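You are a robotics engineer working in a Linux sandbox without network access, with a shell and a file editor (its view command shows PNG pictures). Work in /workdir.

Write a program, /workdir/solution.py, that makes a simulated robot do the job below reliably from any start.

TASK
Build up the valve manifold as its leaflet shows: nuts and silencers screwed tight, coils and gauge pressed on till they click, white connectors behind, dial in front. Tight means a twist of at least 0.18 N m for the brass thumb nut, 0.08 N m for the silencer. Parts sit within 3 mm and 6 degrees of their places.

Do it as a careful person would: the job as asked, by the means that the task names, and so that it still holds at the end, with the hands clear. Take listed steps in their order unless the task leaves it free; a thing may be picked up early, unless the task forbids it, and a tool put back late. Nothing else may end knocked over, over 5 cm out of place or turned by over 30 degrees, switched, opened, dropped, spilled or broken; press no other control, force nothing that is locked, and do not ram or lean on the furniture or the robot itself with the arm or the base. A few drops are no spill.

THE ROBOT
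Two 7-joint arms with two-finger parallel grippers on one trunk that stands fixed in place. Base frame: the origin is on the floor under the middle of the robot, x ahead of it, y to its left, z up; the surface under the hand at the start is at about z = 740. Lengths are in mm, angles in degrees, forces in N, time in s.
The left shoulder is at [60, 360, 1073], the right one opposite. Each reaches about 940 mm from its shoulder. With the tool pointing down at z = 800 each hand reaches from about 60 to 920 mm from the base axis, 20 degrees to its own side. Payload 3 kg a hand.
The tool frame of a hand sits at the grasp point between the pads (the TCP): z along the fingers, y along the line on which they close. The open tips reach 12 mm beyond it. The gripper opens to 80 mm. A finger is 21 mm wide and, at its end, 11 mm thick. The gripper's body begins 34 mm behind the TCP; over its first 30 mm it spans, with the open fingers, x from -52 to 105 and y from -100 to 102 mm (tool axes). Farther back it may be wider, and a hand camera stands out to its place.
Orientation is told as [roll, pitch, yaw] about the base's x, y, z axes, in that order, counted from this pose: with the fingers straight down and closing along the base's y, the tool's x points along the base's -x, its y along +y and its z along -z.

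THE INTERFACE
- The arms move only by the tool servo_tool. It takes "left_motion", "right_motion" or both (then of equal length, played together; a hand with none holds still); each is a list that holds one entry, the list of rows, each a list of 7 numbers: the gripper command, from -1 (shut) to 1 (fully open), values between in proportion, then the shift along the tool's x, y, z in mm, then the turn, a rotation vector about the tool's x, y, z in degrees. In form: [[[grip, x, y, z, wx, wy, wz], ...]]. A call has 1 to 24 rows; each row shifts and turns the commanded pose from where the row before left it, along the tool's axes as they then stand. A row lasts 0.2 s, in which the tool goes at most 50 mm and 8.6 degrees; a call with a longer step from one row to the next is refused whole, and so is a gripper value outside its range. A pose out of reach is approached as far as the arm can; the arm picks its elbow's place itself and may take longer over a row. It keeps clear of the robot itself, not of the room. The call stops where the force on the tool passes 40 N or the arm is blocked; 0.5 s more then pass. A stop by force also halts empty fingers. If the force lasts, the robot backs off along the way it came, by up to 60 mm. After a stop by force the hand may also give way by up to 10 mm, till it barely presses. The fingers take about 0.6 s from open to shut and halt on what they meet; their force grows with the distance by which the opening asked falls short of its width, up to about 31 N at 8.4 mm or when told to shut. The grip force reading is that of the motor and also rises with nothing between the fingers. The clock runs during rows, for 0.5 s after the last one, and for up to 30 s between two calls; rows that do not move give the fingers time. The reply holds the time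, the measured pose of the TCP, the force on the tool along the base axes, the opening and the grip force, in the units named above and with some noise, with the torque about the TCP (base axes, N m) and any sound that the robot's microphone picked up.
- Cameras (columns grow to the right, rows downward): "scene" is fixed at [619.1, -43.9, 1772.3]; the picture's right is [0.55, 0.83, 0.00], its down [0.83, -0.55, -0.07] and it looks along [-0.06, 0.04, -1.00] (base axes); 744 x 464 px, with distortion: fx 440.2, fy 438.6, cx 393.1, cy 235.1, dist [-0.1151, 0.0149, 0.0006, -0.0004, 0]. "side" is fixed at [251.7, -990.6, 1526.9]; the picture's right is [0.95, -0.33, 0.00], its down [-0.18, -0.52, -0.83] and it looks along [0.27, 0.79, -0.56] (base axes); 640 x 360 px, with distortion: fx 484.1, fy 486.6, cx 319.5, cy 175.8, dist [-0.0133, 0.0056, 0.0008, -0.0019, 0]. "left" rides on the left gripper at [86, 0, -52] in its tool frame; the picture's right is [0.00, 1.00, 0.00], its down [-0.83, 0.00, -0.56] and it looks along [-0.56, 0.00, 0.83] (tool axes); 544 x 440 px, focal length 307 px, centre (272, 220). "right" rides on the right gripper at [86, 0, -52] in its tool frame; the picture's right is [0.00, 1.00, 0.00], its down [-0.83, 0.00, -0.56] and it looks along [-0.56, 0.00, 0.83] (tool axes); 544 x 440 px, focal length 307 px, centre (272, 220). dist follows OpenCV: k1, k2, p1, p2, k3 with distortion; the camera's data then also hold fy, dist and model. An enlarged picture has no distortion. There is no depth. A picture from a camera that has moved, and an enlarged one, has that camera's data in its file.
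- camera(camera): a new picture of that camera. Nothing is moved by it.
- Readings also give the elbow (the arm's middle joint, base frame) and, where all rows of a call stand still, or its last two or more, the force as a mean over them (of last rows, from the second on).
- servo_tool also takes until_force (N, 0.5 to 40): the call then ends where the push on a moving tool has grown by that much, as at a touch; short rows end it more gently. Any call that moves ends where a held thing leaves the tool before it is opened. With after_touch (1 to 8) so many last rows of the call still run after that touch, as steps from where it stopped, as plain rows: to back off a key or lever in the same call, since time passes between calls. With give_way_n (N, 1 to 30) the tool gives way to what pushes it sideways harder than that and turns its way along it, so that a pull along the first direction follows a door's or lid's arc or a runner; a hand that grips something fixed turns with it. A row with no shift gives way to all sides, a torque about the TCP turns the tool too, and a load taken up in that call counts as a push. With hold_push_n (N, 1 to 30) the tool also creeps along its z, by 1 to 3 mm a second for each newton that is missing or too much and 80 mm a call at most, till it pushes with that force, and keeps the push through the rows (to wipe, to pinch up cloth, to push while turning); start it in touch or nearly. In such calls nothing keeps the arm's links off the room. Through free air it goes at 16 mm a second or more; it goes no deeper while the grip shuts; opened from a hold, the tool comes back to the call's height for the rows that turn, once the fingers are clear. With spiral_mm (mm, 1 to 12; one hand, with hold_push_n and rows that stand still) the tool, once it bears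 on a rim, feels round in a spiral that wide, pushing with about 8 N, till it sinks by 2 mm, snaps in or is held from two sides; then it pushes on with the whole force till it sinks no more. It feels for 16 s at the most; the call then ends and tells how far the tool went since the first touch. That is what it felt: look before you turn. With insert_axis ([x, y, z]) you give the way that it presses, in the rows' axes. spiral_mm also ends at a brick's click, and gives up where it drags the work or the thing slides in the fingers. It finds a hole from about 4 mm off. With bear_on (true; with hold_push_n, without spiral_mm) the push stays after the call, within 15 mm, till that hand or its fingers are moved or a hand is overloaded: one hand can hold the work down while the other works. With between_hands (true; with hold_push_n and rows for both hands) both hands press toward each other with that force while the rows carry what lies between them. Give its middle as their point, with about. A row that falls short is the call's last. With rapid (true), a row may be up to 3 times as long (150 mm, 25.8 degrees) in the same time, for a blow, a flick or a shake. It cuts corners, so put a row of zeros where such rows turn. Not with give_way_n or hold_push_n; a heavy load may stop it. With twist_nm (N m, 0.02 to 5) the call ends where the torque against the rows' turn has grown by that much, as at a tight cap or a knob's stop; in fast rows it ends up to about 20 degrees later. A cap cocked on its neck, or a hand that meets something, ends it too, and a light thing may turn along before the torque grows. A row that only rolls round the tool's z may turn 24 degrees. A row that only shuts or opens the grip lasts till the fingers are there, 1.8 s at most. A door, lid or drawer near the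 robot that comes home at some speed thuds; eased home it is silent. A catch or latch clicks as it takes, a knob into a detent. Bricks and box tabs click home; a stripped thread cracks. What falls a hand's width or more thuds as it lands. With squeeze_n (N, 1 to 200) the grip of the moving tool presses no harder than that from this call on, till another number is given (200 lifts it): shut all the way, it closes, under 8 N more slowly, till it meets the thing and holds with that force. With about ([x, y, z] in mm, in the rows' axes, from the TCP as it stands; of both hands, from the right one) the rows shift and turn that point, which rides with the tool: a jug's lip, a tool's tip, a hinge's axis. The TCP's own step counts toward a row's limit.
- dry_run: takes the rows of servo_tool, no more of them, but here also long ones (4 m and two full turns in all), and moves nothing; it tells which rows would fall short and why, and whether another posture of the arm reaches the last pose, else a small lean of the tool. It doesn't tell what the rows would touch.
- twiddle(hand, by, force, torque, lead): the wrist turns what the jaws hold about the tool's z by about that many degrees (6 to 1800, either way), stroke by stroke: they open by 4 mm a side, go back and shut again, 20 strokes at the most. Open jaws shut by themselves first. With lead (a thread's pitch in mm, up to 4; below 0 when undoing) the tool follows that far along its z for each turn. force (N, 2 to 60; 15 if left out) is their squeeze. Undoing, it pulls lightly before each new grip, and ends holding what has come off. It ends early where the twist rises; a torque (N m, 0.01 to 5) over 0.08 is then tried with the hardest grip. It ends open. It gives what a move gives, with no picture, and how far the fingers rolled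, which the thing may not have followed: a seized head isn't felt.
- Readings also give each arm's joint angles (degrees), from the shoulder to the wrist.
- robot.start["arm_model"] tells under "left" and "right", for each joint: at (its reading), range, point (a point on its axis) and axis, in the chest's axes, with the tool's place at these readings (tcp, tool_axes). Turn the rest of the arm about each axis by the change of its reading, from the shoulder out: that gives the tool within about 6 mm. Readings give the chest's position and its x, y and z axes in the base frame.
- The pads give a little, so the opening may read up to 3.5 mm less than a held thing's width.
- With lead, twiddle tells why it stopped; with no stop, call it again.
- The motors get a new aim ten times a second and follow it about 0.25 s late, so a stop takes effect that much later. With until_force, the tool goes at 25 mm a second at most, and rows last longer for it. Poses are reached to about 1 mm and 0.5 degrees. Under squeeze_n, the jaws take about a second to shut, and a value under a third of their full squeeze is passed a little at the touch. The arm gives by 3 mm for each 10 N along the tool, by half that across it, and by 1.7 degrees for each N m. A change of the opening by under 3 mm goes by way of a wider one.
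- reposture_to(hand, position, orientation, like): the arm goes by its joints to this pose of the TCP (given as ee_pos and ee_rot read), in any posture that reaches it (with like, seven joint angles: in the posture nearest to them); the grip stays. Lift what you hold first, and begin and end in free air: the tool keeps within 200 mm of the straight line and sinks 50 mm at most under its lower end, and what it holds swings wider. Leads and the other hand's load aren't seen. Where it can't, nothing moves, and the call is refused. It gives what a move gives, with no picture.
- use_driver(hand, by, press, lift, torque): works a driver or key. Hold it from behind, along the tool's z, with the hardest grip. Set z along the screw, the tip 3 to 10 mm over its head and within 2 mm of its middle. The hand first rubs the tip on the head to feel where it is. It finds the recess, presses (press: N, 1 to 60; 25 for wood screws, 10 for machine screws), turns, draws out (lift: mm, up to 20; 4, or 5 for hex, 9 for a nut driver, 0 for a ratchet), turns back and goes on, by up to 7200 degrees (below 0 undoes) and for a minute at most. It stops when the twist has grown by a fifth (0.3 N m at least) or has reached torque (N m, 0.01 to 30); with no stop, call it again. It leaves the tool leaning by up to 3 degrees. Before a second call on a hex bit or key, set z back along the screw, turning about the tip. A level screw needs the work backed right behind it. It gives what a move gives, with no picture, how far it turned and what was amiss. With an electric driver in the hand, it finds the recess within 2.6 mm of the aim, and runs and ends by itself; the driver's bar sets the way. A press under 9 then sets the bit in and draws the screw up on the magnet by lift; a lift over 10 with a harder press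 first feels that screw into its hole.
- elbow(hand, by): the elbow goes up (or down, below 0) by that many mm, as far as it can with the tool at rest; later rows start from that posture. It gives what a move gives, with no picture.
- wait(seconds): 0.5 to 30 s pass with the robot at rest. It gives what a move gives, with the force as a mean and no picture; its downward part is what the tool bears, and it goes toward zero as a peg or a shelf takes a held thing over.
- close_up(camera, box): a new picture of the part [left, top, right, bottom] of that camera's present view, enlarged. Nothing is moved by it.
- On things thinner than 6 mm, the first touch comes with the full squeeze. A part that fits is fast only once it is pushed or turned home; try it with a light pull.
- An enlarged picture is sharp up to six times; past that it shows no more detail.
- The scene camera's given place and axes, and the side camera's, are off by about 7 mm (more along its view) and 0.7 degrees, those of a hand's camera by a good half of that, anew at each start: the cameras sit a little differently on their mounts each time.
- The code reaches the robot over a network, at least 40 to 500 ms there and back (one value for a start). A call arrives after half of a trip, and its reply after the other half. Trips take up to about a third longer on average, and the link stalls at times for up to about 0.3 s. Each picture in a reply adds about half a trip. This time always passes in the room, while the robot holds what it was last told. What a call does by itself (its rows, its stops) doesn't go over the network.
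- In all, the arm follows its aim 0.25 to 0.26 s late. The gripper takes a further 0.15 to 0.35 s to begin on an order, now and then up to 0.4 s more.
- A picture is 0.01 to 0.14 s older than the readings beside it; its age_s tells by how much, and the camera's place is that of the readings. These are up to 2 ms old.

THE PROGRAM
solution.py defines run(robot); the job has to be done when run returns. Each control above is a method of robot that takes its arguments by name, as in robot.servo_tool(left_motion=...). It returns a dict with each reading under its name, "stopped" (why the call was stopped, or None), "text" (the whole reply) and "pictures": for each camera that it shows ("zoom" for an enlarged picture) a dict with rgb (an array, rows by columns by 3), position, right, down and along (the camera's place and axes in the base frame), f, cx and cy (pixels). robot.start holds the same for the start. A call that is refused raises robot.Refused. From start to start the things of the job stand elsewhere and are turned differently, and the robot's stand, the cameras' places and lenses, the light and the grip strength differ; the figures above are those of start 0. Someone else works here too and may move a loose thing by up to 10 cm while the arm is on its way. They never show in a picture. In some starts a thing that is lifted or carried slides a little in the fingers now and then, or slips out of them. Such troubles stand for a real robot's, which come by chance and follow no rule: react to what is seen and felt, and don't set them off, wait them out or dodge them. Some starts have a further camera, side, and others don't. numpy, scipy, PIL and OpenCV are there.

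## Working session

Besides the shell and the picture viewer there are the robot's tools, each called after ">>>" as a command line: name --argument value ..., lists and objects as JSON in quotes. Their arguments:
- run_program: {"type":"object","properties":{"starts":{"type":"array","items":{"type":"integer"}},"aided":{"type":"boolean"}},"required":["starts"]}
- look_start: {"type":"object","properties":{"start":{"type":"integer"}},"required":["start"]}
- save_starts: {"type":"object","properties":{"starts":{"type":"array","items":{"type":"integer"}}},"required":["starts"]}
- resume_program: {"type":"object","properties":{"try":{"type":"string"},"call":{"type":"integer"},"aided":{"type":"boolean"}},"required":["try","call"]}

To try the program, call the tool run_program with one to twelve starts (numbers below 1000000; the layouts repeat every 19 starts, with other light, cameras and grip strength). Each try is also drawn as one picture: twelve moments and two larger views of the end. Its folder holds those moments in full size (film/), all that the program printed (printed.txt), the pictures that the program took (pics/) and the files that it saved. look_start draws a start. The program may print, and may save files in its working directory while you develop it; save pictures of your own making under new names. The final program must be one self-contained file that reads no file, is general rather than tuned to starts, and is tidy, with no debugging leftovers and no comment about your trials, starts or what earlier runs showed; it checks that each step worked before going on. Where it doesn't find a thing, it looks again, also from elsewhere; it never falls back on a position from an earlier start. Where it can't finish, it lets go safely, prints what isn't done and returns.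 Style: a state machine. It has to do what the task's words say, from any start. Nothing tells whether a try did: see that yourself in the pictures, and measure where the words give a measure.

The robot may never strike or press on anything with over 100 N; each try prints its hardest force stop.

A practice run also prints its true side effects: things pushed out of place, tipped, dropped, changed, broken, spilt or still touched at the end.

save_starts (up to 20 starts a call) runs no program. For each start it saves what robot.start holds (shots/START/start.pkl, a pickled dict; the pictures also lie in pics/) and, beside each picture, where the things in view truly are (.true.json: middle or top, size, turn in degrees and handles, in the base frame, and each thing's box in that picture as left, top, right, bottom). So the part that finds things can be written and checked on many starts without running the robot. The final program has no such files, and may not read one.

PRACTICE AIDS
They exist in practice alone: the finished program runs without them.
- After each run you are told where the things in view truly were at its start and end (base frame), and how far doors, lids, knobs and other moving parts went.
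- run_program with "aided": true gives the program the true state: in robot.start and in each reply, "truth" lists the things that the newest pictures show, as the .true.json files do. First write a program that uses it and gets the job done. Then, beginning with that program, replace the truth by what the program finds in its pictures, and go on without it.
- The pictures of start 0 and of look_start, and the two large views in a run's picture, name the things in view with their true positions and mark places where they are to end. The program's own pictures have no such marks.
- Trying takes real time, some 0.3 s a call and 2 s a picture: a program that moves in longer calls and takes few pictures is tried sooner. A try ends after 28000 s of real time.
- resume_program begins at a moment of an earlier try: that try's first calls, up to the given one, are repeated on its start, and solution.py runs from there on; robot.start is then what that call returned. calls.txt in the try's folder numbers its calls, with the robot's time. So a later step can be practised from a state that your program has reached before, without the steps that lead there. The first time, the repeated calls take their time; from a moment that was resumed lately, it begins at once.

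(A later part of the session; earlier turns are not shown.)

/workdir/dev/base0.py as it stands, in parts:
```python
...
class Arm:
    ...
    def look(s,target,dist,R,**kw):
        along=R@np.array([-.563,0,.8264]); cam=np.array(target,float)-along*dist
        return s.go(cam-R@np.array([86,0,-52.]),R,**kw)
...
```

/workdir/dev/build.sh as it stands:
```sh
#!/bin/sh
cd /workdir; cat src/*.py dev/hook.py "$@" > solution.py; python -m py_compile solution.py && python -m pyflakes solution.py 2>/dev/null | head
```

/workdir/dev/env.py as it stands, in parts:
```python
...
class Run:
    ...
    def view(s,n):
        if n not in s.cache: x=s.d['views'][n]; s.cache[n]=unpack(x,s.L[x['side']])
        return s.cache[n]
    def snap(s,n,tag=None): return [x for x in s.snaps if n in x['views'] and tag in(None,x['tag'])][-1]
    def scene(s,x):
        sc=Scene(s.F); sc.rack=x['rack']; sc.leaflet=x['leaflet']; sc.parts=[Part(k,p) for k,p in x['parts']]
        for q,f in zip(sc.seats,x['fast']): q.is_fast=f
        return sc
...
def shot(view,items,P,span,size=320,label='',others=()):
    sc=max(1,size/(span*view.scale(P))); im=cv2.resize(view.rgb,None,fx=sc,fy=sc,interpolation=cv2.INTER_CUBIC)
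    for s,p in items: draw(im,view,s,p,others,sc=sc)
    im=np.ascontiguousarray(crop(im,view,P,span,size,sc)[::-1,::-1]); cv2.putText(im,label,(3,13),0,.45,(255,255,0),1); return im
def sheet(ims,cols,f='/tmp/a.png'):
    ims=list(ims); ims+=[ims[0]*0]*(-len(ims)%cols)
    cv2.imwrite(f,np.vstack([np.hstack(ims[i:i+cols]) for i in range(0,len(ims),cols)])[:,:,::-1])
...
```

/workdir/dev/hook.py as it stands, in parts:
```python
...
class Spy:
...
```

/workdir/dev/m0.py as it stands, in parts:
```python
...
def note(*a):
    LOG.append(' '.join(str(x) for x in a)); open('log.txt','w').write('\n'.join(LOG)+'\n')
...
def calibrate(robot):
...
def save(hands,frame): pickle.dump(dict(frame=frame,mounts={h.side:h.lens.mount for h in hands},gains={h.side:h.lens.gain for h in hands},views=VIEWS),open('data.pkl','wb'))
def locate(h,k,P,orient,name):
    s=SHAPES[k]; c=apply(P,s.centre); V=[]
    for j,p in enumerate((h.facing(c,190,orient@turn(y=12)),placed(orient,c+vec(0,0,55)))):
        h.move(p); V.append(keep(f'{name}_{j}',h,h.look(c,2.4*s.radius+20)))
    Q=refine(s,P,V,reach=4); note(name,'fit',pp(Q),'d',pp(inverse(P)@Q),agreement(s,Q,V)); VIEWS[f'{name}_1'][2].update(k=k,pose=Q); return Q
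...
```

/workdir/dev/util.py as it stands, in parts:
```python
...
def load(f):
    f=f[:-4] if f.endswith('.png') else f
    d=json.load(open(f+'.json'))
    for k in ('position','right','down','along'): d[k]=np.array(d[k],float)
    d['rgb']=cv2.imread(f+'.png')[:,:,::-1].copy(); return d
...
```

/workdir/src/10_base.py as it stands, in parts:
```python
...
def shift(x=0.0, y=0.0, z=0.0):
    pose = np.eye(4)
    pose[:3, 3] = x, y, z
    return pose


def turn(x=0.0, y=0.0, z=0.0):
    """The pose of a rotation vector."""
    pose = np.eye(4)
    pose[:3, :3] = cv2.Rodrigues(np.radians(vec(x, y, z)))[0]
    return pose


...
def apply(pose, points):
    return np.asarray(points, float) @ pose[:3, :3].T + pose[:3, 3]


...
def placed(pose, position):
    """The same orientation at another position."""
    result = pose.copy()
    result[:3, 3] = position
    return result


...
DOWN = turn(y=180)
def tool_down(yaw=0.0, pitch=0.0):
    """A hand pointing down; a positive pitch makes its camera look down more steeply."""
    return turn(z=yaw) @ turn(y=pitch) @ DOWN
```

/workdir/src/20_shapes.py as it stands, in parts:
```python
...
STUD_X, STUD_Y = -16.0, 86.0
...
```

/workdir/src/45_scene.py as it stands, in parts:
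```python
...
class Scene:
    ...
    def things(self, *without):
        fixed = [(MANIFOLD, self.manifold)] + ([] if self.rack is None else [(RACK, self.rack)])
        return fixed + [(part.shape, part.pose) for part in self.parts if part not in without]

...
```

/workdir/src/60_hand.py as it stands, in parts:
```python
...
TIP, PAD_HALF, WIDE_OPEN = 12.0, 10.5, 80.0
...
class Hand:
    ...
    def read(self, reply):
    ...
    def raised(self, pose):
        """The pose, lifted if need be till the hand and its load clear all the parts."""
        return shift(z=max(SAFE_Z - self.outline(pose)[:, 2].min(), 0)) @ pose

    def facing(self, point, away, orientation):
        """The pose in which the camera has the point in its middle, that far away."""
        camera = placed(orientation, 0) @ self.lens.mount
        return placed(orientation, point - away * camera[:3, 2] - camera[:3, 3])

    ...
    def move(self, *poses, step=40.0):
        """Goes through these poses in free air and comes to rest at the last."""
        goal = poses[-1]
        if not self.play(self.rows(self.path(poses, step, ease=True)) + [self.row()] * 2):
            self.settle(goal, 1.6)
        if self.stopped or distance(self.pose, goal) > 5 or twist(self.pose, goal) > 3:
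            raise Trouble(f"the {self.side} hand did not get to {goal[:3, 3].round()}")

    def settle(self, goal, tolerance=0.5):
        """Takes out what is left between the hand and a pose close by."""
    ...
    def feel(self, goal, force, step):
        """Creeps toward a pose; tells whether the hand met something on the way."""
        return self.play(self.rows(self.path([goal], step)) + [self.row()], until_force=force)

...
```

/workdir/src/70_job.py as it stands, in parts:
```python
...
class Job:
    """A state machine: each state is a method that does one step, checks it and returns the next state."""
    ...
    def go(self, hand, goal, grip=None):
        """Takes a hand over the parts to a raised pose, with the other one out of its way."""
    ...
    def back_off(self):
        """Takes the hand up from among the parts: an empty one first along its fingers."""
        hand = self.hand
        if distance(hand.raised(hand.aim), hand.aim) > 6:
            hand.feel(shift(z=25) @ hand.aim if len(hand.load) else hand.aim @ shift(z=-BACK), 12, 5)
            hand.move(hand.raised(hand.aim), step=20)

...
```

```bash
cd /workdir; cat > dev/v.py <<'E'
exec(open('/workdir/dev/env.py').read())
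# usage: v.py run span x y z(rel) views...
R=Run(sys.argv[1]); span=float(sys.argv[2]); P=apply(R.F,[float(a) for a in sys.argv[3:6]])
ns=[int(a) for a in sys.argv[6:]]
size=int(os.environ.get('S',400))
ims=[]
for n in ns:
    v=R.view(n); items=[]
    if os.environ.get('D'):
        items=R.scene(R.snap(n)).things()[1:]
    ims.append(shot(v,items,P,span,size,str(n)))
sheet(ims,min(len(ims),int(os.environ.get('C',3))))
E
python dev/v.py 021_start3 110 -16 70 35 79 80 84 85 86 87 88 89 90; python - <<'E'
import pickle
d=pickle.load(open('/workdir/runs/021_start3/data.pkl','rb'))
for n in (79,84,86,89,91):
    print(n,[t for t in d['views'][n]['truth'] if 'bar' in t['name'] or 'nut' in t['name']])
E
```

```text
79 [{'name': 'clamp bar', 'centre': [594.0, 2.0, 802.0], 'size': [194.0, 18.0, 8.0], 'yaw': 90.0, 'tilt': 0, 'foot_top_z': [798.0, 806.0]}, {'name': 'brass thumb nut', 'centre': [554.0, 82.0, 747.0], 'size': [26.0, 26.0, 15.0], 'yaw': -23.0, 'tilt': 0, 'foot_top_z': [740.0, 755.0]}, {'name': 'brass thumb nut', 'centre': [611.0, -264.0, 747.0], 'size': [26.0, 26.0, 15.0], 'yaw': 28.0, 'tilt': 0, 'foot_top_z': [740.0, 755.0]}]
84 [{'name': 'clamp bar', 'centre': [594.0, 2.0, 802.0], 'size': [194.0, 18.0, 8.0], 'yaw': 90.0, 'tilt': 0, 'foot_top_z': [798.0, 806.0]}, {'name': 'brass thumb nut', 'centre': [554.0, 82.0, 747.0], 'size': [26.0, 26.0, 15.0], 'yaw': -23.0, 'tilt': 0, 'foot_top_z': [740.0, 755.0]}, {'name': 'brass thumb nut', 'centre': [594.0, 88.0, 820.0], 'size': [26.0, 26.0, 15.0], 'yaw': 114.0, 'tilt': 0, 'foot_top_z': [812.0, 827.0]}]
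86 [{'name': 'clamp bar', 'centre': [594.0, 4.0, 817.0], 'size': [194.0, 18.0, 8.0], 'yaw': 91.0, 'tilt': 13, 'foot_top_z': [791.0, 843.0]}, {'name': 'brass thumb nut', 'centre': [554.0, 82.0, 747.0], 'size': [26.0, 26.0, 15.0], 'yaw': -23.0, 'tilt': 0, 'foot_top_z': [740.0, 755.0]}, {'name': 'brass thumb nut', 'centre': [594.0, 88.0, 811.0], 'size': [26.0, 26.0, 15.0], 'yaw': 44.0, 'tilt': 0, 'foot_top_z': [803.0, 818.0]}]
89 [{'name': 'clamp bar', 'centre': [594.0, 4.0, 817.0], 'size': [194.0, 18.0, 8.0], 'yaw': 91.0, 'tilt': 13, 'foot_top_z': [791.0, 843.0]}, {'name': 'brass thumb nut', 'centre': [554.0, 82.0, 747.0], 'size': [26.0, 26.0, 15.0], 'yaw': -23.0, 'tilt': 0, 'foot_top_z': [740.0, 755.0]}, {'name': 'brass thumb nut', 'centre': [594.0, 88.0, 811.0], 'size': [26.0, 26.0, 15.0], 'yaw': 44.0, 'tilt': 0, 'foot_top_z': [803.0, 818.0]}]
91 [{'name': 'clamp bar', 'centre': [594.0, 4.0, 817.0], 'size': [194.0, 18.0, 8.0], 'yaw': 91.0, 'tilt': 13, 'foot_top_z': [791.0, 843.0]}, {'name': 'brass thumb nut', 'centre': [554.0, 82.0, 747.0], 'size': [26.0, 26.0, 15.0], 'yaw': -23.0, 'tilt': 0, 'foot_top_z': [740.0, 755.0]}, {'name': 'brass thumb nut', 'centre': [594.0, 88.0, 811.0], 'size': [26.0, 26.0, 15.0], 'yaw': 44.0, 'tilt': 0, 'foot_top_z': [803.0, 818.0]}]
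```

View /tmp/a.png

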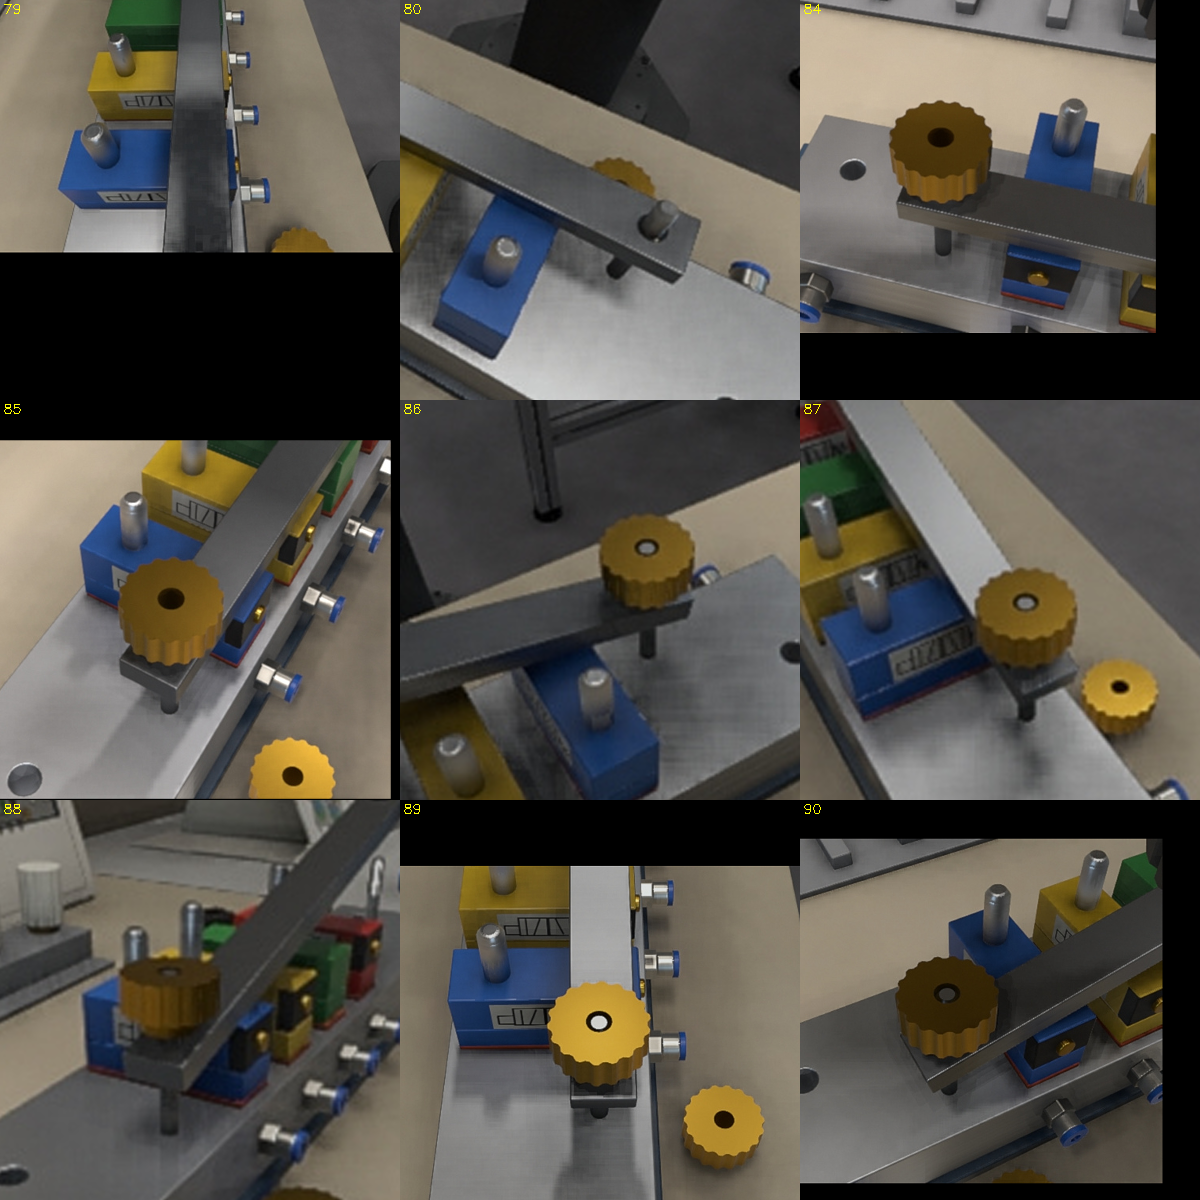

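```bash
cd /workdir; cat > dev/lg.sh <<'E'
#!/bin/sh
# lg.sh run from to
grep -v '^ *$' /workdir/runs/$1/log.txt | grep -v '  text \|  stop ' | awk -v a=${2:-0} -v b=${3:-99999} '$1>=a && $1<=b' | grep -v '^ *[0-9.]* \(choose\|approach\|grasp\|carry\|line_up\|insert\|release\|check\|recover\|let_go\)$' | tr -s ' ' | cut -c1-${W:-190}
E
chmod +x dev/lg.sh; dev/lg.sh 021_start2 80 480 | grep -v found | tail -32; echo; dev/lg.sh 021_start9 0 9999 | tail -42 | grep -v also
```

```text
 333.8 SUBJ gasket [ 58.96 -11.03 -32.3 ] r[ 0. -0. 117.3] d [ 0.9 -0.67 0. ] 180.0 a 0.7 v [36, 37]
 333.8 3 gasket left cost 4.6 w 56 66 G [-0. 9. 12.] r[-127.3 127.3 0. ] lean 0 0 out cpu 2.8
 346.4 feel 4 True miss [-0.91 0.11 9.09] F [-0.5 0.3 0. ] w 65.7
 346.4 TROUBLE grasp the fingers met something on their way down
 352.2 search
 363.0 also coil [ 63.33 -78.8 -33.15] r[ -1. -1.2 -15.5] d [ 1. -1.02 -0.79] 1.5 a 0.57 v [38, 39, 40]
 363.0 also gauge [172.26 12.85 -12.46] r[ 3.9 1.1 -179.4] d [ 2.56 -0.73 -1.31] 179.2 a 0.55 v [38, 39, 40]
 363.0 also silencer [169.82 -47.49 -12.96] r[ 0.1 -0.5 -177.9] d [ 1.13 -1.01 -1.21] 179.9 a 0.43 v [38, 39, 40]
 363.0 also silencer [169.53 -99.27 -12.26] r[ 0. -0. -178.8] d [ 0.62 -0.78 -0.02] 93.7 a 0.36 v [38, 39, 40]
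 363.0 also bar [109.9 110.72 -32.99] r[ 0.2 -2.9 -1.3] d [ 1.24 -0.52 -0.68] 2.9 a 0.54 v [38, 39, 40]
 363.0 stock 17 rack True leaflet [234. -0. -32.] r[ 0. 18. -0.] cpu 9 v [38, 39, 40]
 363.0 3 gasket left cost 6.5 w 56 66 G [-0. 9. 12.] r[-127.3 127.3 0. ] lean 0 0 out cpu 6.0
 387.3 SUBJ gasket [ 59.11 -11. -32.3 ] r[ 0. -0. 117.3] d [ 0.02 -0.08 0.09] 0.1 a 0.67 v [41, 42]
 387.3 3 gasket left cost 6.5 w 56 66 G [-0. 9. 12.] r[-127.3 127.3 0. ] lean 0 0 out cpu 3.3
 398.0 feel 4 True miss [-0.46 -1.12 8.49] F [-0.1 0.4 0.2] w 66.1
 398.0 TROUBLE grasp the fingers met something on their way down
 402.8 search
 414.6 also silencer [169.69 -46.88 -11.76] r[ -0. 0. 176.3] d [-0.12 0.54 1.2 ] 5.8 a 0.38 v [43, 44, 45]
 414.6 also bar [109.39 110.85 -32.35] r[ -0. -0.1 178.7] d [-0.31 0.13 0.64] 180.0 a 0.48 v [43, 44, 45]
 414.6 stock 17 rack True leaflet [234. -0. -32.] r[ 0. 18. -0.] cpu 10 v [43, 44, 45]
 414.6 3 gasket left cost 8.5 w 56 66 G [-0. 9. 12.] r[-127.3 127.3 0. ] lean 0 0 out cpu 6.6
 439.4 SUBJ gasket [ 59.22 -10.98 -32.27] r[ -0. -0. 117.3] d [ 0.28 -0.13 0.11] 0.2 a 0.68 v [46, 47]
 439.4 3 gasket left cost 8.5 w 56 66 G [-0. 9. 12.] r[-127.3 127.3 0. ] lean 0 0 out cpu 3.6
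 454.7 feel 3 True miss [0.14 0.05 6.35] F [ 1.2 0.8 -0.6] w 65.6
 454.7 TROUBLE grasp the fingers did not get round the gasket
 459.5 search
 474.3 also gasket [ 58.91 -10.63 -32.35] r[ -0. 0. -62.8] d [-0.31 0.34 -0.08] 179.9 a 0.64 v [48, 49, 50]
 474.3 also gauge [169.56 12.69 -11.22] r[ 0. -0. -0.1] d [-1.49 -0.22 1.31] 179.4 a 0.46 v [48, 49, 50]
 474.3 also silencer [169.8 -47.02 -12.52] r[ 0.9 -0.1 -95.5] d [-0.03 -0.25 -0.76] 88.3 a 0.36 v [48, 49, 50]
 474.3 also silencer [169.33 -99.14 -12.25] r[-0. -0. 93.8] d [0.02 0.19 0.02] 87.1 a 0.35 v [48, 49, 50]
 474.3 stock 17 rack True leaflet [234. -0. -32.] r[ 0. 18. -0.] cpu 8 v [48, 49, 50]
 474.3 3 gasket left cost 10.5 w 56 66 G [-0. 9. 12.] r[-127.3 127.3 0. ] lean 0 0 out cpu 7.5

 337.4 search
 390.8 stock 17 rack True leaflet [234. 0. -32.] r[ 0. 18. 0.] cpu 4 v [34, 35, 36]
 390.8 search
 433.1 stock 17 rack True leaflet [234. 0. -32.] r[ 0. 18. 0.] cpu 5 v [37, 38, 39]
 433.1 search
 478.1 stock 17 rack True leaflet [234. 0. -32.] r[ 0. 18. 0.] cpu 3 v [40, 41, 42]
 478.1 search
 520.2 stock 17 rack True leaflet [234. 0. -32.] r[ 0. 18. 0.] cpu 3 v [43, 44, 45]
 520.2 search
 565.4 stock 17 rack True leaflet [234. 0. -32.] r[ 0. 18. 0.] cpu 5 v [46, 47, 48]
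 565.4 search
 607.4 stock 17 rack True leaflet [234. 0. -32.] r[ 0. 18. 0.] cpu 5 v [49, 50, 51]
 607.4 search
 652.3 stock 17 rack True leaflet [234. 0. -32.] r[ 0. 18. 0.] cpu 2 v [52, 53, 54]
 652.3 search
 697.5 stock 17 rack True leaflet [234. 0. -32.] r[ 0. 18. 0.] cpu 4 v [55, 56, 57]
 697.5 search
 739.9 stock 17 rack True leaflet [234. 0. -32.] r[ 0. 18. 0.] cpu 5 v [58, 59, 60]
 739.9 search
 785.2 stock 17 rack True leaflet [234. 0. -32.] r[ 0. 18. 0.] cpu 4 v [61, 62, 63]
 785.2 search
 827.5 stock 17 rack True leaflet [234. 0. -32.] r[ 0. 18. 0.] cpu 4 v [64, 65, 66]
 827.5 search
 872.5 stock 17 rack True leaflet [234. 0. -32.] r[ 0. 18. 0.] cpu 2 v [67, 68, 69]
 872.5 finish
 878.0 END real 1824
```

```bash
cd /workdir; grep -h -B6 TROUBLE runs/021_start6/log.txt | grep -v '  text \|  stop \|grasp$' | tr -s ' ' | cut -c1-170 | head -70
```

```text
 554.1 SUBJ gasket [ 85.44 -21.33 -32.08] r[ 0. -0. -174.6] d [-0.06 0.07 0.08] 0.2 a 0.74 v [39, 40]
 554.1 3 gasket right cost 1.7 w 20 30 G [ 6. 0. 12.] r[ 0. 180. 0.] lean 0 0 out cpu 1.9
 571.2 feel 3 True miss [-0.27 -0.42 8.63] F [-0.4 -0.7 1. ] w 30.2
 571.2 TROUBLE grasp the fingers did not get round the gasket
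--
 943.3 SUBJ red valve [ 175.27 -158.02 -32.1 ] r[ 0. 0. -0.] d [-0.27 0.25 0.12] 0.1 a 0.51 v [64, 65]
 943.3 7 red valve right cost 1.7 w 20 30 G [ 4.25 0. 25.27] r[ 0. 172.5 0. ] lean 7 8 out cpu 1.7
 957.8 feel 4 True miss [-0.64 0.89 -0.76] F [-0.2 0.8 1.2] w 29.6
 957.8 TROUBLE grasp the fingers met something on their way down
--
 997.3 SUBJ red valve [ 175.41 -158.04 -32.08] r[-0. 0. -0.] d [0.17 0.09 0.08] 0.0 a 0.46 v [69, 70]
 997.3 7 red valve right cost 3.8 w 20 30 G [ 4.25 0. 25.27] r[ 0. 172.5 0. ] lean 7 8 out cpu 3.6
1016.2 feel 3 True miss [-0.7 0.51 6.85] F [-0.3 0.1 0.6] w 30.0
1016.2 TROUBLE grasp the fingers did not get round the red valve
--
1055.8 SUBJ red valve [ 175.31 -158. -32.13] r[-0. 0. 0.] d [ 0.2 -0. 0.03] 0.0 a 0.47 v [74, 75]
1055.8 7 red valve right cost 5.8 w 20 30 G [ 4.25 0. 25.27] r[ 0. 172.5 0. ] lean 7 8 out cpu 4.7
1075.7 feel 3 True miss [-0.09 -0.03 6.7 ] F [-0.4 0.2 0.5] w 30.2
1075.7 TROUBLE grasp the fingers did not get round the red valve
--
1118.7 SUBJ red valve [ 175.44 -158.13 -32.08] r[-0. -0. -0.] d [0.07 0.09 0.12] 0.0 a 0.48 v [79, 80]
1118.7 7 red valve right cost 7.7 w 20 30 G [ 4.25 0. 25.27] r[ 0. 172.5 0. ] lean 8 8 out cpu 5.7
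1141.0 feel 3 True miss [-1.22 -0.3 6.25] F [0. 0.6 0.1] w 29.9
1141.0 TROUBLE grasp the fingers did not get round the red valve
--
1189.1 SUBJ red valve [ 175.48 -158.05 -32.08] r[-0. 0. -0.] d [0.3 0.09 0.12] 0.1 a 0.47 v [84, 85]
1189.1 7 red valve right cost 9.7 w 20 30 G [ 4.25 0. 25.27] r[ 0. 172.5 0. ] lean 7 8 out cpu 6.2
1208.8 feel 3 True miss [-0.46 0.21 6.66] F [-0.6 0.3 0.8] w 30.1
1208.8 TROUBLE grasp the fingers did not get round the red valve
--
1435.2 feel 4 True miss [ 0.21 -1.09 21.42] F [-0.9 -0.3 0. ] w 17.4
1452.7 spiral [-15.44 -3.72 45.37] r[-0.1 -0.1 -0.5] [1.1 0.3 5.4]
1452.7 at [ 0.56 -3.72 19.37] r[-0.1 -0.1 -0.5] 
1452.7 line_up
1454.4 held d [0.04 0.02 0.78] r [-0. -0. 0.] a 0.4 v 99
1454.4 TROUBLE line_up the bar can't be lined up
--
1835.9 grip 0 {'squeeze_n': 12} -> 25.3 9.8 [-0.3 -0.2 -0.3]
1841.5 roll 280.0 False yaw -214.5 T 0.0 [ 3.8 -1.4 1.1]
1853.6 grip 0 {'squeeze_n': 12} -> 25.1 10.0 [0.4 0.2 0. ]
1857.9 roll 280.0 False yaw -214.3 T -0.03 [-0.2 1.3 -0.1]
1869.8 grip 0 {'squeeze_n': 12} -> 25.2 9.5 [ 3.7 -1.2 -1.1]
1874.6 roll 280.0 False yaw -214.8 T -0.06 [ 3. -0.5 -0.8]
1874.6 TROUBLE stroke the nut does not come home
--
1933.8 feel 3 True miss [0.32 0.47 2.76] F [ 0.4 -0.1 -0.3] w 35.0
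1935.8 grip 0 {'squeeze_n': 200} -> 24.4 32.5 [-0.5 -0.3 0.3]
1935.8 carry
1938.8 feel 10 True miss [ -0.1 -0.2 -13. ] F [-0.2 0.2 -0.6] w 24.4
1938.8 TROUBLE carry the nut did not come along
--
1991.9 feel 3 False miss [ 0.64 0.17 -0.08] F [-0.3 0.2 -0.1] w 35.1
1993.6 grip 0 {'squeeze_n': 200} -> 24.4 33.7 [0. 0.2 0.6]
1993.6 carry
1996.7 feel 10 True miss [ 0.54 0.27 -13.18] F [-0.3 0.1 0.3] w 24.4
1996.7 TROUBLE carry the nut did not come along
--
2056.9 feel 3 False miss [ 0.06 -0.89 0.21] F [-0.3 -0.3 0. ] w 34.9
2058.9 grip 0 {'squeeze_n': 200} -> 24.7 32.9 [ 1.6 1.1 -0.6]
2058.9 carry
2061.7 feel 10 True miss [ 0.56 -0.69 -12.49] F [ 2.5 -1.3 0.3] w 24.7
2061.7 TROUBLE carry the nut did not come along
--
2124.5 feel 3 True miss [ 0.15 -1.1 0.82] F [ 0.2 -0.8 0.3] w 35.5
2126.4 grip 0 {'squeeze_n': 200} -> 24.5 32.7 [-2.7 3.2 0.8]
2126.4 carry
2129.4 feel 10 True miss [ -0.7 1.2 -13.2] F [-6.3 4.2 -0.2] w 24.5
2129.4 TROUBLE carry the nut did not come along
--
2185.7 feel 3 False miss [ 0.06 -0.82 0.44] F [ 0.4 -0.6 0.5] w 35.6
```

```bash
cd /workdir; cat > dev/x1.py <<'E'
def run(robot):
    try: probe(robot)
    except Exception: note('CRASH',traceback.format_exc())
    finally: save()
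def probe(robot):
    j=Job(Spy(robot)); JOB[0]=j; j.locate(); j.calibrate(); F=j.scene.manifold; h=j.hands[0]
    which=int(robot.start['left_ee_pos'][0]*10)
    note('which',which)
    S=apply(F,(STUD_X,-STUD_Y,45))
    def side(yaw,opening,depths,reach,dx=0):
        out=[]
        for k,depth in enumerate(depths):
            P=placed(tool_down(yaw),S+(dx,-3-reach,TIP-depth))
            if k==0: j.go(h,h.raised(P),opening)
            h.move(P,step=10); h.settle(P)
            t=h.feel(shift(0,24)@P,2.5,1.0); q=h.pose[:3,3]-S
            out.append(f'{TIP-q[2]:.1f}:{-q[1]-3-(h.opening/2 if yaw==0 else 0):.1f}{"" if t else "-"}')
            h.feel(P,20,8)
        j.back_off(); return out
    if which==5841:
        note('PROFILE y',side(0,20,(1.5,3,5,8,11,14,17,20,23,26,29,32,35,38,41),10+30))
        note('PROFILE y dx8',side(0,20,(3,11,20,29,38),10+30,8))
        note('PROFILE x',side(80+10,0,(1.5,3,6,12,20,30,40),18,6))
    else:
        for yaw,pts in ((90,[(0,y) for y in (40,55,70,80,88,94,99,103)]),(-80,[(0,y) for y in (-40,-55,-70,-88,-94,-99)]),(90,[(x,y) for x in (-14,-20,-26,-32,20,26,32) for y in (55,88)]),(0,[(x,0) for x in (18,25,32,40,50,60,70,85,100,-18,-25,-32,-40,-50)])):
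            out=[]
            for x,y in pts:
                O=tool_down(yaw); P=placed(O,S-apply(O,(x,y,0)))
                try: j.go(h,h.raised(P),20); h.move(shift(z=-10)@P,step=10)
                except Trouble as e: out.append('X'); continue
                t=h.feel(shift(z=-32)@h.aim,2,3) ; out.append(f'({x},{y}):{S[2]-h.pose[2,3]:.1f}{"" if t else "-"}[{h.pose[2,3]-TIP-F[2,3]:.0f}]')
            note('BODY',yaw,out)
    j.back_off()
    # pictures of the left hand by the right one
    L=j.hands[1]; P=placed(tool_down(0),(520,120,1000)); 
    for opening,yaw in ((20,90),(60,90),(20,0)):
        h.move(h.park); L.grip=opening; L.move(placed(tool_down(yaw),P[:3,3]))
        O=turn(z=90)@turn(y=-55)@DOWN
        Q=h.facing(P[:3,3]+(0,0,40),330,tool_down(-90,55))
        try:
            h.move(Q); v=h.look(P[:3,3]+(0,0,40),230); VIEWS[-1]['other']=(L.pose.copy(),L.opening); note('pic',v.n)
        except Trouble as e: note('no pic',e)
E
python - <<'E'
import pickle
for s in range(19):
    d=pickle.load(open(f'/workdir/shots/{s}/start.pkl','rb')); print(s,d['left_ee_pos'],d['right_ee_pos'])
E
dev/build.sh dev/x1.py
```

```text
0 [584.1, 263.0, 1024.2] [536.6, -182.8, 1094.8]
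1 [595.0, 280.9, 1026.6] [573.0, -270.9, 1113.9]
2 [501.1, 164.6, 1049.6] [551.1, -261.6, 1060.2]
3 [478.1, 255.5, 1018.4] [586.6, -189.7, 1064.4]
4 [584.0, 228.1, 1117.2] [580.4, -263.6, 1097.7]
5 [504.8, 195.6, 1021.6] [456.5, -264.8, 1111.3]
6 [583.4, 212.2, 1080.9] [555.8, -259.9, 1030.6]
7 [594.0, 149.8, 1066.0] [503.4, -353.3, 1049.2]
8 [510.6, 231.8, 1048.9] [633.2, -202.6, 1038.1]
9 [635.5, 149.9, 1059.4] [479.6, -263.4, 1072.1]
10 [470.5, 232.4, 1016.2] [585.2, -240.2, 1071.9]
11 [469.5, 332.3, 1058.9] [622.0, -115.6, 1016.6]
12 [534.4, 112.1, 1040.2] [478.9, -268.3, 1017.9]
13 [621.1, 224.7, 1106.5] [466.1, -251.8, 1060.7]
14 [489.4, 156.7, 1108.9] [617.8, -226.9, 1034.3]
15 [553.5, 156.5, 1101.8] [542.3, -201.2, 1113.8]
16 [628.4, 267.6, 1051.5] [477.1, -207.1, 1108.3]
17 [643.8, 270.1, 1093.3] [535.4, -235.2, 1055.9]
18 [457.9, 272.0, 1050.8] [631.2, -143.8, 1062.8]
```

```bash
cd /workdir; python - <<'E'
s=open('dev/x1.py').read()
s=s.replace("t=h.feel(shift(z=-32)@h.aim,2,3) ;","t=h.feel(shift(z=-58)@P,2,3) ;")
s=s.replace("(0,[(x,0) for x in (18,25,32,40,50,60,70,85,100,-18,-25,-32,-40,-50)])","(0,[(x,0) for x in (-30,-35,-42,-50)]),(180,[(x,0) for x in (30,35,42,50,60,70,85,100)])")
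s=s.replace("(90,[(0,y) for y in (40,55,70,80,88,94,99,103)]),(-80,[(0,y) for y in (-40,-55,-70,-88,-94,-99)]),(90,[(x,y) for x in (-14,-20,-26,-32,20,26,32) for y in (55,88)])","(90,[(0,-y) for y in (55,70,80,88,94,99,103)]),(-78,[(0,y) for y in (55,70,88,94,99)]),(90,[(x,-y) for x in (-14,-20,-26,-32,20,26,32) for y in (55,88)])")
open('dev/x1.py','w').write(s)
E
dev/build.sh dev/x1.py
```

```text
(no output)
```

>>> run_program --starts '[0,1]'

```text
start 0: the program ran to its end; ended at 182 s after 99 calls; force stops 0; side effects: none; picture: runs/022_start0/film.png
truly, at the start (base frame, mm): valve gasket middle [546.0, 146.0, 744.0], turned -58.0 degrees; valve gasket middle [698.0, 265.0, 741.0], turned 84.0 degrees; valve gasket middle [566.0, 214.0, 741.0], turned 75.0 degrees; valve gasket middle [704.0, 112.0, 749.0], turned 69.0 degrees; blue valve middle [799.0, -282.0, 761.0], turned -97.0 degrees; yellow valve middle [797.0, -227.0, 761.0], turned -69.0 degrees; red valve middle [765.0, -159.0, 761.0], turned -88.0 degrees; blanking block middle [557.0, -259.0, 752.0], turned -101.0 degrees; clamp bar middle [680.0, 23.0, 744.0], turned 75.0 degrees; solenoid coil middle [675.0, -149.0, 752.0], turned -84.0 degrees; solenoid coil middle [706.0, -211.0, 752.0], turned -71.0 degrees; solenoid coil middle [726.0, -256.0, 752.0], turned -103.0 degrees; brass thumb nut middle [640.0, 200.0, 747.0], turned -79.0 degrees; silencer middle [780.0, -45.0, 773.0], turned 0.0 degrees; brass thumb nut middle [647.0, -240.0, 747.0], turned 33.0 degrees; silencer middle [780.0, -97.0, 773.0], turned 0.0 degrees
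truly, at the end (base frame, mm): valve gasket middle [546.0, 146.0, 744.0], turned -58.0 degrees; valve gasket middle [698.0, 265.0, 741.0], turned 84.0 degrees; valve gasket middle [566.0, 214.0, 741.0], turned 75.0 degrees; valve gasket middle [704.0, 112.0, 749.0], turned 69.0 degrees; blue valve middle [799.0, -282.0, 761.0], turned -97.0 degrees; yellow valve middle [797.0, -227.0, 761.0], turned -69.0 degrees; red valve middle [765.0, -159.0, 761.0], turned -88.0 degrees; blanking block middle [557.0, -259.0, 752.0], turned -101.0 degrees; clamp bar middle [680.0, 23.0, 744.0], turned 75.0 degrees; solenoid coil middle [675.0, -149.0, 752.0], turned -84.0 degrees; solenoid coil middle [706.0, -211.0, 752.0], turned -71.0 degrees; solenoid coil middle [726.0, -256.0, 752.0], turned -103.0 degrees; brass thumb nut middle [640.0, 200.0, 747.0], turned -79.0 degrees; silencer middle [780.0, -45.0, 773.0], turned 0.0 degrees; brass thumb nut middle [647.0, -240.0, 747.0], turned 33.0 degrees; silencer middle [780.0, -97.0, 773.0], turned 0.0 degrees

start 1: the program ran to its end; ended at 612 s after 243 calls; force stops 0; side effects: none; picture: runs/022_start1/film.png
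truly, at the start (base frame, mm): valve gasket middle [536.0, 88.0, 741.0], turned -37.0 degrees; valve gasket middle [715.0, 249.0, 741.0], turned 101.0 degrees; valve gasket middle [687.0, 160.0, 741.0], turned 45.0 degrees; valve gasket middle [703.0, -68.0, 749.0], turned -128.0 degrees; blue valve middle [786.0, -262.0, 761.0], turned -99.0 degrees; yellow valve middle [775.0, -210.0, 761.0], turned -86.0 degrees; red valve middle [775.0, -165.0, 761.0], turned -92.0 degrees; blanking block middle [541.0, -85.0, 752.0], turned -147.0 degrees; clamp bar middle [699.0, 17.0, 744.0], turned -92.0 degrees; solenoid coil middle [703.0, -146.0, 752.0], turned -85.0 degrees; solenoid coil middle [674.0, -199.0, 752.0], turned -96.0 degrees; solenoid coil middle [656.0, -260.0, 752.0], turned -77.0 degrees; brass thumb nut middle [570.0, 200.0, 747.0], turned 63.0 degrees; silencer middle [780.0, -45.0, 773.0], turned 0.0 degrees; brass thumb nut middle [605.0, -264.0, 747.0], turned -15.0 degrees; silencer middle [776.0, -134.0, 758.0], turned 67.0 degrees
truly, at the end (base frame, mm): valve gasket middle [536.0, 88.0, 741.0], turned -37.0 degrees; valve gasket middle [715.0, 249.0, 741.0], turned 101.0 degrees; valve gasket middle [687.0, 160.0, 741.0], turned 45.0 degrees; valve gasket middle [703.0, -68.0, 749.0], turned -128.0 degrees; blue valve middle [786.0, -262.0, 761.0], turned -99.0 degrees; yellow valve middle [775.0, -210.0, 761.0], turned -86.0 degrees; red valve middle [775.0, -165.0, 761.0], turned -92.0 degrees; blanking block middle [543.0, -83.0, 752.0], turned -148.0 degrees; clamp bar middle [699.0, 17.0, 744.0], turned -92.0 degrees; solenoid coil middle [703.0, -146.0, 752.0], turned -85.0 degrees; solenoid coil middle [674.0, -199.0, 752.0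], turned -96.0 degrees; solenoid coil middle [656.0, -260.0, 752.0], turned -77.0 degrees; brass thumb nut middle [570.0, 200.0, 747.0], turned 63.0 degrees; silencer middle [780.0, -45.0, 773.0], turned 0.0 degrees; brass thumb nut middle [605.0, -264.0, 747.0], turned -15.0 degrees; silencer middle [776.0, -134.0, 758.0], turned 67.0 degrees
```

```bash
cd /workdir; grep -h 'PROFILE\|BODY\|pic\|CRASH' runs/022_start0/log.txt runs/022_start1/log.txt
```

```text
 182.3 CRASH Traceback (most recent call last):
    note('PROFILE y',side(0,20,(1.5,3,5,8,11,14,17,20,23,26,29,32,35,38,41),10+30))
 151.4 BODY 90 ['(0,-55):29.7[3]', '(0,-70):31.7[1]', '(0,-80):32.5[0]', '(0,-88):33.2[-0]', '(0,-94):33.3[-0]', '(0,-99):33.3[-0]', '(0,-103):57.2[-24]']
 215.8 BODY -78 ['(0,55):22.5[10]', '(0,70):24.2[9]', '(0,88):31.4[2]', '(0,94):32.6[0]', '(0,99):33.5[-1]']
 393.1 BODY 90 ['(-14,-55):30.8[2]', '(-14,-88):33.2[-0]', '(-20,-55):32.7[0]', '(-20,-88):33.3[-0]', '(-26,-55):33.4[-0]', '(-26,-88):33.1[-0]', '(-32,-55):32.9[0]', '(-32,-88):33.2[-0]', '(20,-55):32.6[0]', '(20,-88):33.2[-0]', '(26,-55):33.3[-0]', '(26,-88):33.6[-1]', '(32,-55):32.9[0]', '(32,-88):33.4[-0]']
 446.1 BODY 0 ['(-30,0):33.1[-0]', '(-35,0):40.9[-8]', '(-42,0):41.0[-8]', '(-50,0):40.9[-8]']
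 554.5 BODY 180 ['(30,0):33.3[-0]', '(35,0):41.1[-8]', '(42,0):41.0[-8]', '(50,0):41.0[-8]', '(60,0):41.1[-8]', '(70,0):40.9[-8]', '(85,0):54.1[-21]', '(100,0):51.8[-19]']
 579.0 pic 13
 594.5 pic 14
 611.9 pic 15
```

```bash
cd /workdir; dev/lg.sh 022_start0 50 | head -30; tail -12 runs/022_start0/log.txt; python - <<'E'
exec(open('/workdir/dev/env.py').read())
R=Run('022_start1'); sheet([R.view(n).rgb for n in (13,14,15)],3)
E
```

```text
 54.9 adjust 12 [610.29 2.39 772.46] r[0. 0. 0.] 0.177
 54.9 which 5841
 75.2 feel 2.5 True miss [-0.12 -5.38 0.24] F [ 0.3 -0.5 0.4] w 19.4
 84.3 feel 2.5 True miss [ 0.18 -5.38 0.24] F [-0.1 -1.1 -0.6] w 19.0
 92.5 feel 2.5 True miss [-0.12 -5.28 0.04] F [-0.3 -1.4 -0.3] w 19.3
 103.6 feel 2.5 True miss [-0.12 -5.18 -0.06] F [-0.3 -1.7 0.1] w 19.1
 114.5 feel 2.5 True miss [-0.02 -5.28 0.44] F [ 0.3 -0.7 0.4] w 19.3
 122.7 feel 2.5 True miss [ 0.38 -5.18 0.04] F [ 1.4 -0.3 0. ] w 19.5
 130.8 feel 2.5 True miss [ -0.02 -15.88 -0.26] F [ 0.1 -0.7 0.4] w 19.5
 136.5 feel 2.5 True miss [ -0.32 -16.08 -0.06] F [ 0.1 -1.2 -0.3] w 19.5
 144.9 feel 2.5 True miss [ -0.42 -15.78 0.14] F [ 0.5 -1.5 1. ] w 19.4
 153.5 feel 2.5 True miss [ 0.58 -15.88 0.14] F [-0.2 -0.3 -0.3] w 19.3
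 162.1 feel 2.5 True miss [ -0.32 -15.98 -0.86] F [-1. -0.8 -0.1] w 19.4
 169.7 feel 2.5 True miss [ -0.52 -15.78 -0.16] F [ 0.7 -0.9 0.5] w 19.3
 178.3 feel 2.5 True miss [ 1.18 -15.88 0.44] F [ 0.4 -0.7 -1.8] w 19.4
 182.3 feel 8 True miss [0.18 0.82 1.64] F [-1.8 0.2 1. ] w 19.6
 182.3 CRASH Traceback (most recent call last):
    try: probe(robot)
         ~~~~~^^^^^^^
  File "solution.py", line 2044, in probe
    note('PROFILE y',side(0,20,(1.5,3,5,8,11,14,17,20,23,26,29,32,35,38,41),10+30))
                     ~~~~^^^^^^^^^^^^^^^^^^^^^^^^^^^^^^^^^^^^^^^^^^^^^^^^^^^^^^^^^
  File "solution.py", line 2038, in side
    h.move(P,step=10); h.settle(P)
    ~~~~~~^^^^^^^^^^^
  File "solution.py", line 1143, in move
    raise Trouble(f"the {self.side} hand did not get to {goal[:3, 3].round()}")
<run_path>.Trouble: the right hand did not get to [ 594. -127.  791.]
```

View /tmp/a.png

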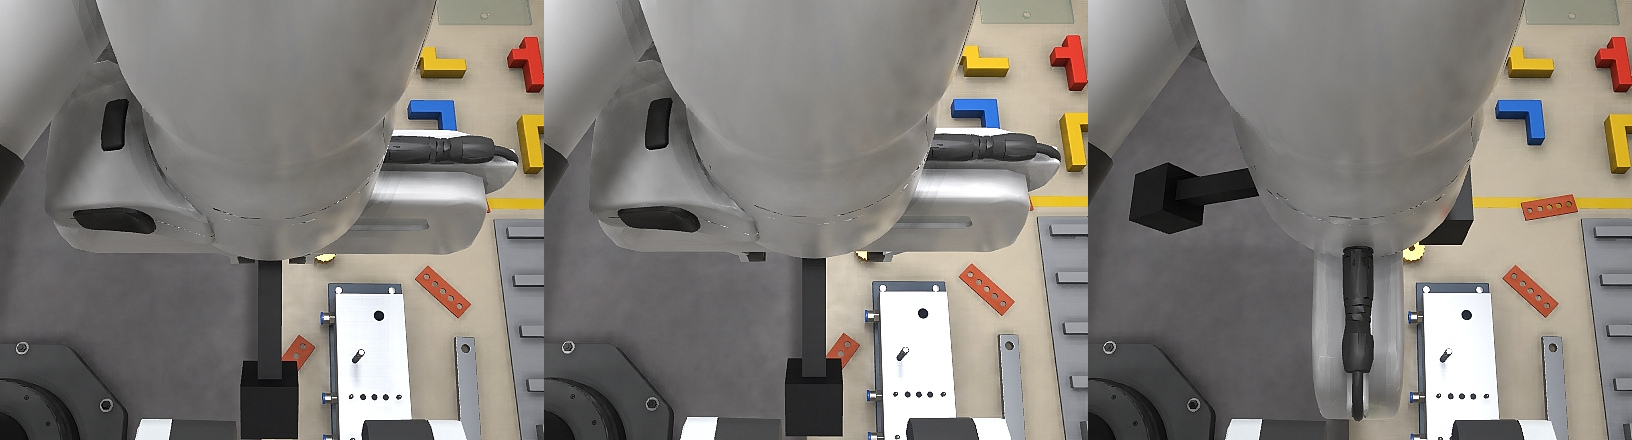

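```bash
cd /workdir; cat dev/m6.py | cut -c1-220 | sed -n 1,89p; tail -45 runs/020_start57/printed.txt | cut -c1-200
```

```text
import base64
def travel(h,p,**k):
    z=875
    h.move(placed(h.aim,(*h.aim[:2,3],max(z,h.aim[2,3]))),placed(p,(*p[:2,3],max(z,p[2,3]))),p,**k)
def roll(h,by,step,**o):
    n=math.ceil(abs(by)/step); a=h.aim
    h.play([[h.grip/40-1,0,0,0,0,0,by/n]]*n,**o)
    if not h.stopped: h.aim=a@turn(z=by)
def yawof(h): return h.lean_and_roll(h.pose)[1]
def height(h,k,T,n):
    v=keep(n,h,h.look(apply(T,SHAPES[k].centre),70)); best=None
    for z in (0,3,6):
        Q=refine(SHAPES[k],shift(z=z)@T,[v],reach=2.5,stiffness=[3,3,.001,3,3,3]); a=agreement(SHAPES[k],Q,[v])[0]
        if best is None or a>best[0]: best=a,Q
    VIEWS[n][2].update(k=k,pose=best[1]); return round(best[1][2,3]-T[2,3],2),round(best[0],2)
def screw(h,k,T,n,width,tcp,hi,lo,stop_at,strokes=14):
    z=6.7; total=0
    for i in range(strokes):
        h.set_grip(width+6); 
        roll(h,yawof(h)-hi,22)
        z,a=height(h,k,T,f'{n}_s{i}')
        note(n,'stroke',i,'total',round(total),'z',z,a,'t',[l for l in h.text.split('\n') if l.startswith('t:')])
        if z<stop_at: return False
        h.settle(placed(tool_down(hi),T[:3,3]+(0,0,tcp+z-.4)),.5,2)
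        h.set_grip(0,squeeze_n=12); y0=yawof(h)
        roll(h,hi-lo,20,twist_nm=.08); total+=y0-yawof(h); note('   ',round(y0-yawof(h)),h.opening,h.squeeze,h.force,h.torque,extra(h))
        if h.stopped and 'torque' in h.stopped or h.stopped and 'twist' in h.stopped: return True
def tighten(h,n,goal):
    h.set_grip(0,squeeze_n=200); note(n,'hard',h.squeeze,h.torque)
    for i in range(14):
        roll(h,5,2.5); h.play(h.still(2)); note(n,'tight',round(yawof(h),1),h.torque,h.force,extra(h))
        if abs(h.torque[2])>goal: break
def run(robot):
    robot=Count(robot); hands,frame=calibrate(robot); R,L=hands; F=frame
    sc=Scene(frame); sc.rack=shift(780,-45,758); sc.leaflet=shift(830,2,740)@turn(y=18)
    for k,c,y in (('yellow valve',(797,-227,740),21),('nut',(647,-240,740),0),('coil',(675,-149,740),6),('coil',(706,-211,740),19),('coil',(726,-256,740),-13),('silencer',(780,-45,762),0),('silencer',(780,-97,762),0),('g
    seats={5:('yellow valve',shift(0,18,0),2,9),11:('coil',shift(14,18,24),6,21),14:('gauge',shift(8,127,0),0,16),15:('silencer',shift(12,-170,0),0,13),10:('nut',shift(-16,-86,34),0,13)}
    last=None
    try:
      for i,(k,S,drop,above) in seats.items():
        p=[q for q in sc.parts if q.kind==k and q.seat is None][0]; s=p.shape; n=f'{i}{k[:4]}'
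        pl=best_plan(sc,hands,p,[F@S],drop); h=pl.hand
        if last not in (None,h): travel(last,park(last))
        last=h; V=[]
        a=placed(tool_down(0,-8),p.centre+vec(-35,30*h.outward,140))
        for j,q in enumerate((a,shift(z=65)@pl.pick)):
            travel(h,q,grip=80 if j==0 else max(50,pl.grasp.opening)) if j==0 else h.move(shift(z=50)@q,q,grip=max(50,pl.grasp.opening))
            V.append(keep(f'{n}_{j}',h,h.look(p.centre,2.4*s.radius+20)))
        P=refine(s,p.pose,V,sc.things(p),reach=4)
        if k in ('nut','silencer'): P=placed(p.pose,P[:3,3])
        note(n,'fit d',pp(inverse(p.pose)@P),agreement(s,P,V)); VIEWS[f'{n}_1'][2].update(k=k,pose=P)
        if k!='gasket': P=placed(turn(z=heading(P[:3,0])),P[:3,3])
        p.pose=P; pl=best_plan(sc,[h],p,[F@S],drop); g=pl.pick
        note(n,h.side,'cost',round(pl.cost,1),'G',pp(pl.grasp.pose),pl.grasp.width)
        h.move(g@shift(z=-45),g@shift(z=-8),grip=pl.grasp.opening,step=15)
        note(n,'touch',h.feel(g@shift(z=1 if k=='gasket' else 0),2.5,1.5),pp(inverse(g)@h.pose))
        h.set_grip(0,squeeze_n=200); H=inverse(h.pose)@pl.start; H[1,3]-=apply(H,s.centre)[1]*(k!='coil')
        note(n,'grip',h.opening,h.squeeze,h.force,extra(h))
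        h.move(shift(z=25)@g,step=6); h.move(shift(z=90)@g,step=20); h.play(h.still(4)); note(n,'lift',h.opening,h.squeeze,h.force,extra(h))
        v=h.look(apply(h.pose@H,s.centre),2.4*s.radius+20); Q=refine(s,v.tool@H,[v],reach=4); H2=inverse(v.tool)@Q; note(n,'inhand',pp(inverse(H)@H2),agreement(s,Q,[v])); keep(f'{n}_held',h,v,k=k,pose=Q)
        if i in(11,14,15):
            o=hands[h is R]; h0=h.aim; travel(h,placed(tool_down(90*h.outward),vec(600,60*h.outward,880))); c=apply(h.pose@H,s.centre)
            q=o.facing(c,230,turn(z=-90*o.outward)@tool_down(0,-52))
            try: travel(o,shift(y=60*o.outward)@q); keep(f'{n}_side',o,o.look(c,70),k=k,pose=h.pose@H)
            except Trouble as e: note(e)
            o.move(park(o))
        T=pl.target; goal=T@inverse(H); a=shift(z=above)@goal
        travel(h,a); h.settle(a,.6)
        keep(f'{n}_above',h,h.look(apply(h.pose@H,s.centre),2.4*s.radius+20),k=k,pose=h.pose@H)
        note(n,'insert',h.feel(shift(z=-1.5)@goal,4,1.5),pp(inverse(T)@h.pose@H),h.force,extra(h)[1:])
        state(hands,frame,n)
        if k in('coil','gauge'):
            note(n,'press',h.feel(shift(z=-10)@goal,22,1),pp(inverse(T)@h.pose@H),h.force,extra(h))
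            keep(f'{n}_pressed',h,h.look(apply(h.pose@H,s.centre),2.4*s.radius+20),k=k,pose=T)
        h.stopped=None
        if k=='nut':
            if screw(h,k,F@S,'n2',26,18,205,-85,-6,16): tighten(h,'n2',.25)
            h.set_grip(34)
        elif k=='silencer':
            if screw(h,k,F@S,n,22,36,205,-85,-8): tighten(h,n,.12)
            h.set_grip(30)
        else: h.set_grip(pl.grasp.width+3); note(n,'open',h.opening,h.force,extra(h))
        c=apply(T,s.centre); h.move(shift(z=30)@h.aim,step=8); V=[]
        for j,q in enumerate((h.facing(c,190,tool_down(0,0)),h.facing(c,190,tool_down(-70*h.outward,-10)))):
            travel(h,placed(q,(*q[:2,3],max(q[2,3],875))),**(dict(grip=80) if j else {})); V.append(keep(f'{n}_placed{j}',h,h.look(c,2.4*s.radius+30)))
        Q=refine(s,T,V,sc.things(p),reach=4); note(n,'PLACED',pp(inverse(F@S)@Q),agreement(s,Q,V))
        for j in (0,1): VIEWS[f'{n}_placed{j}'][2].update(k=k,pose=Q)
        p.pose=T; p.seat=1
    finally: save(hands,frame)
```

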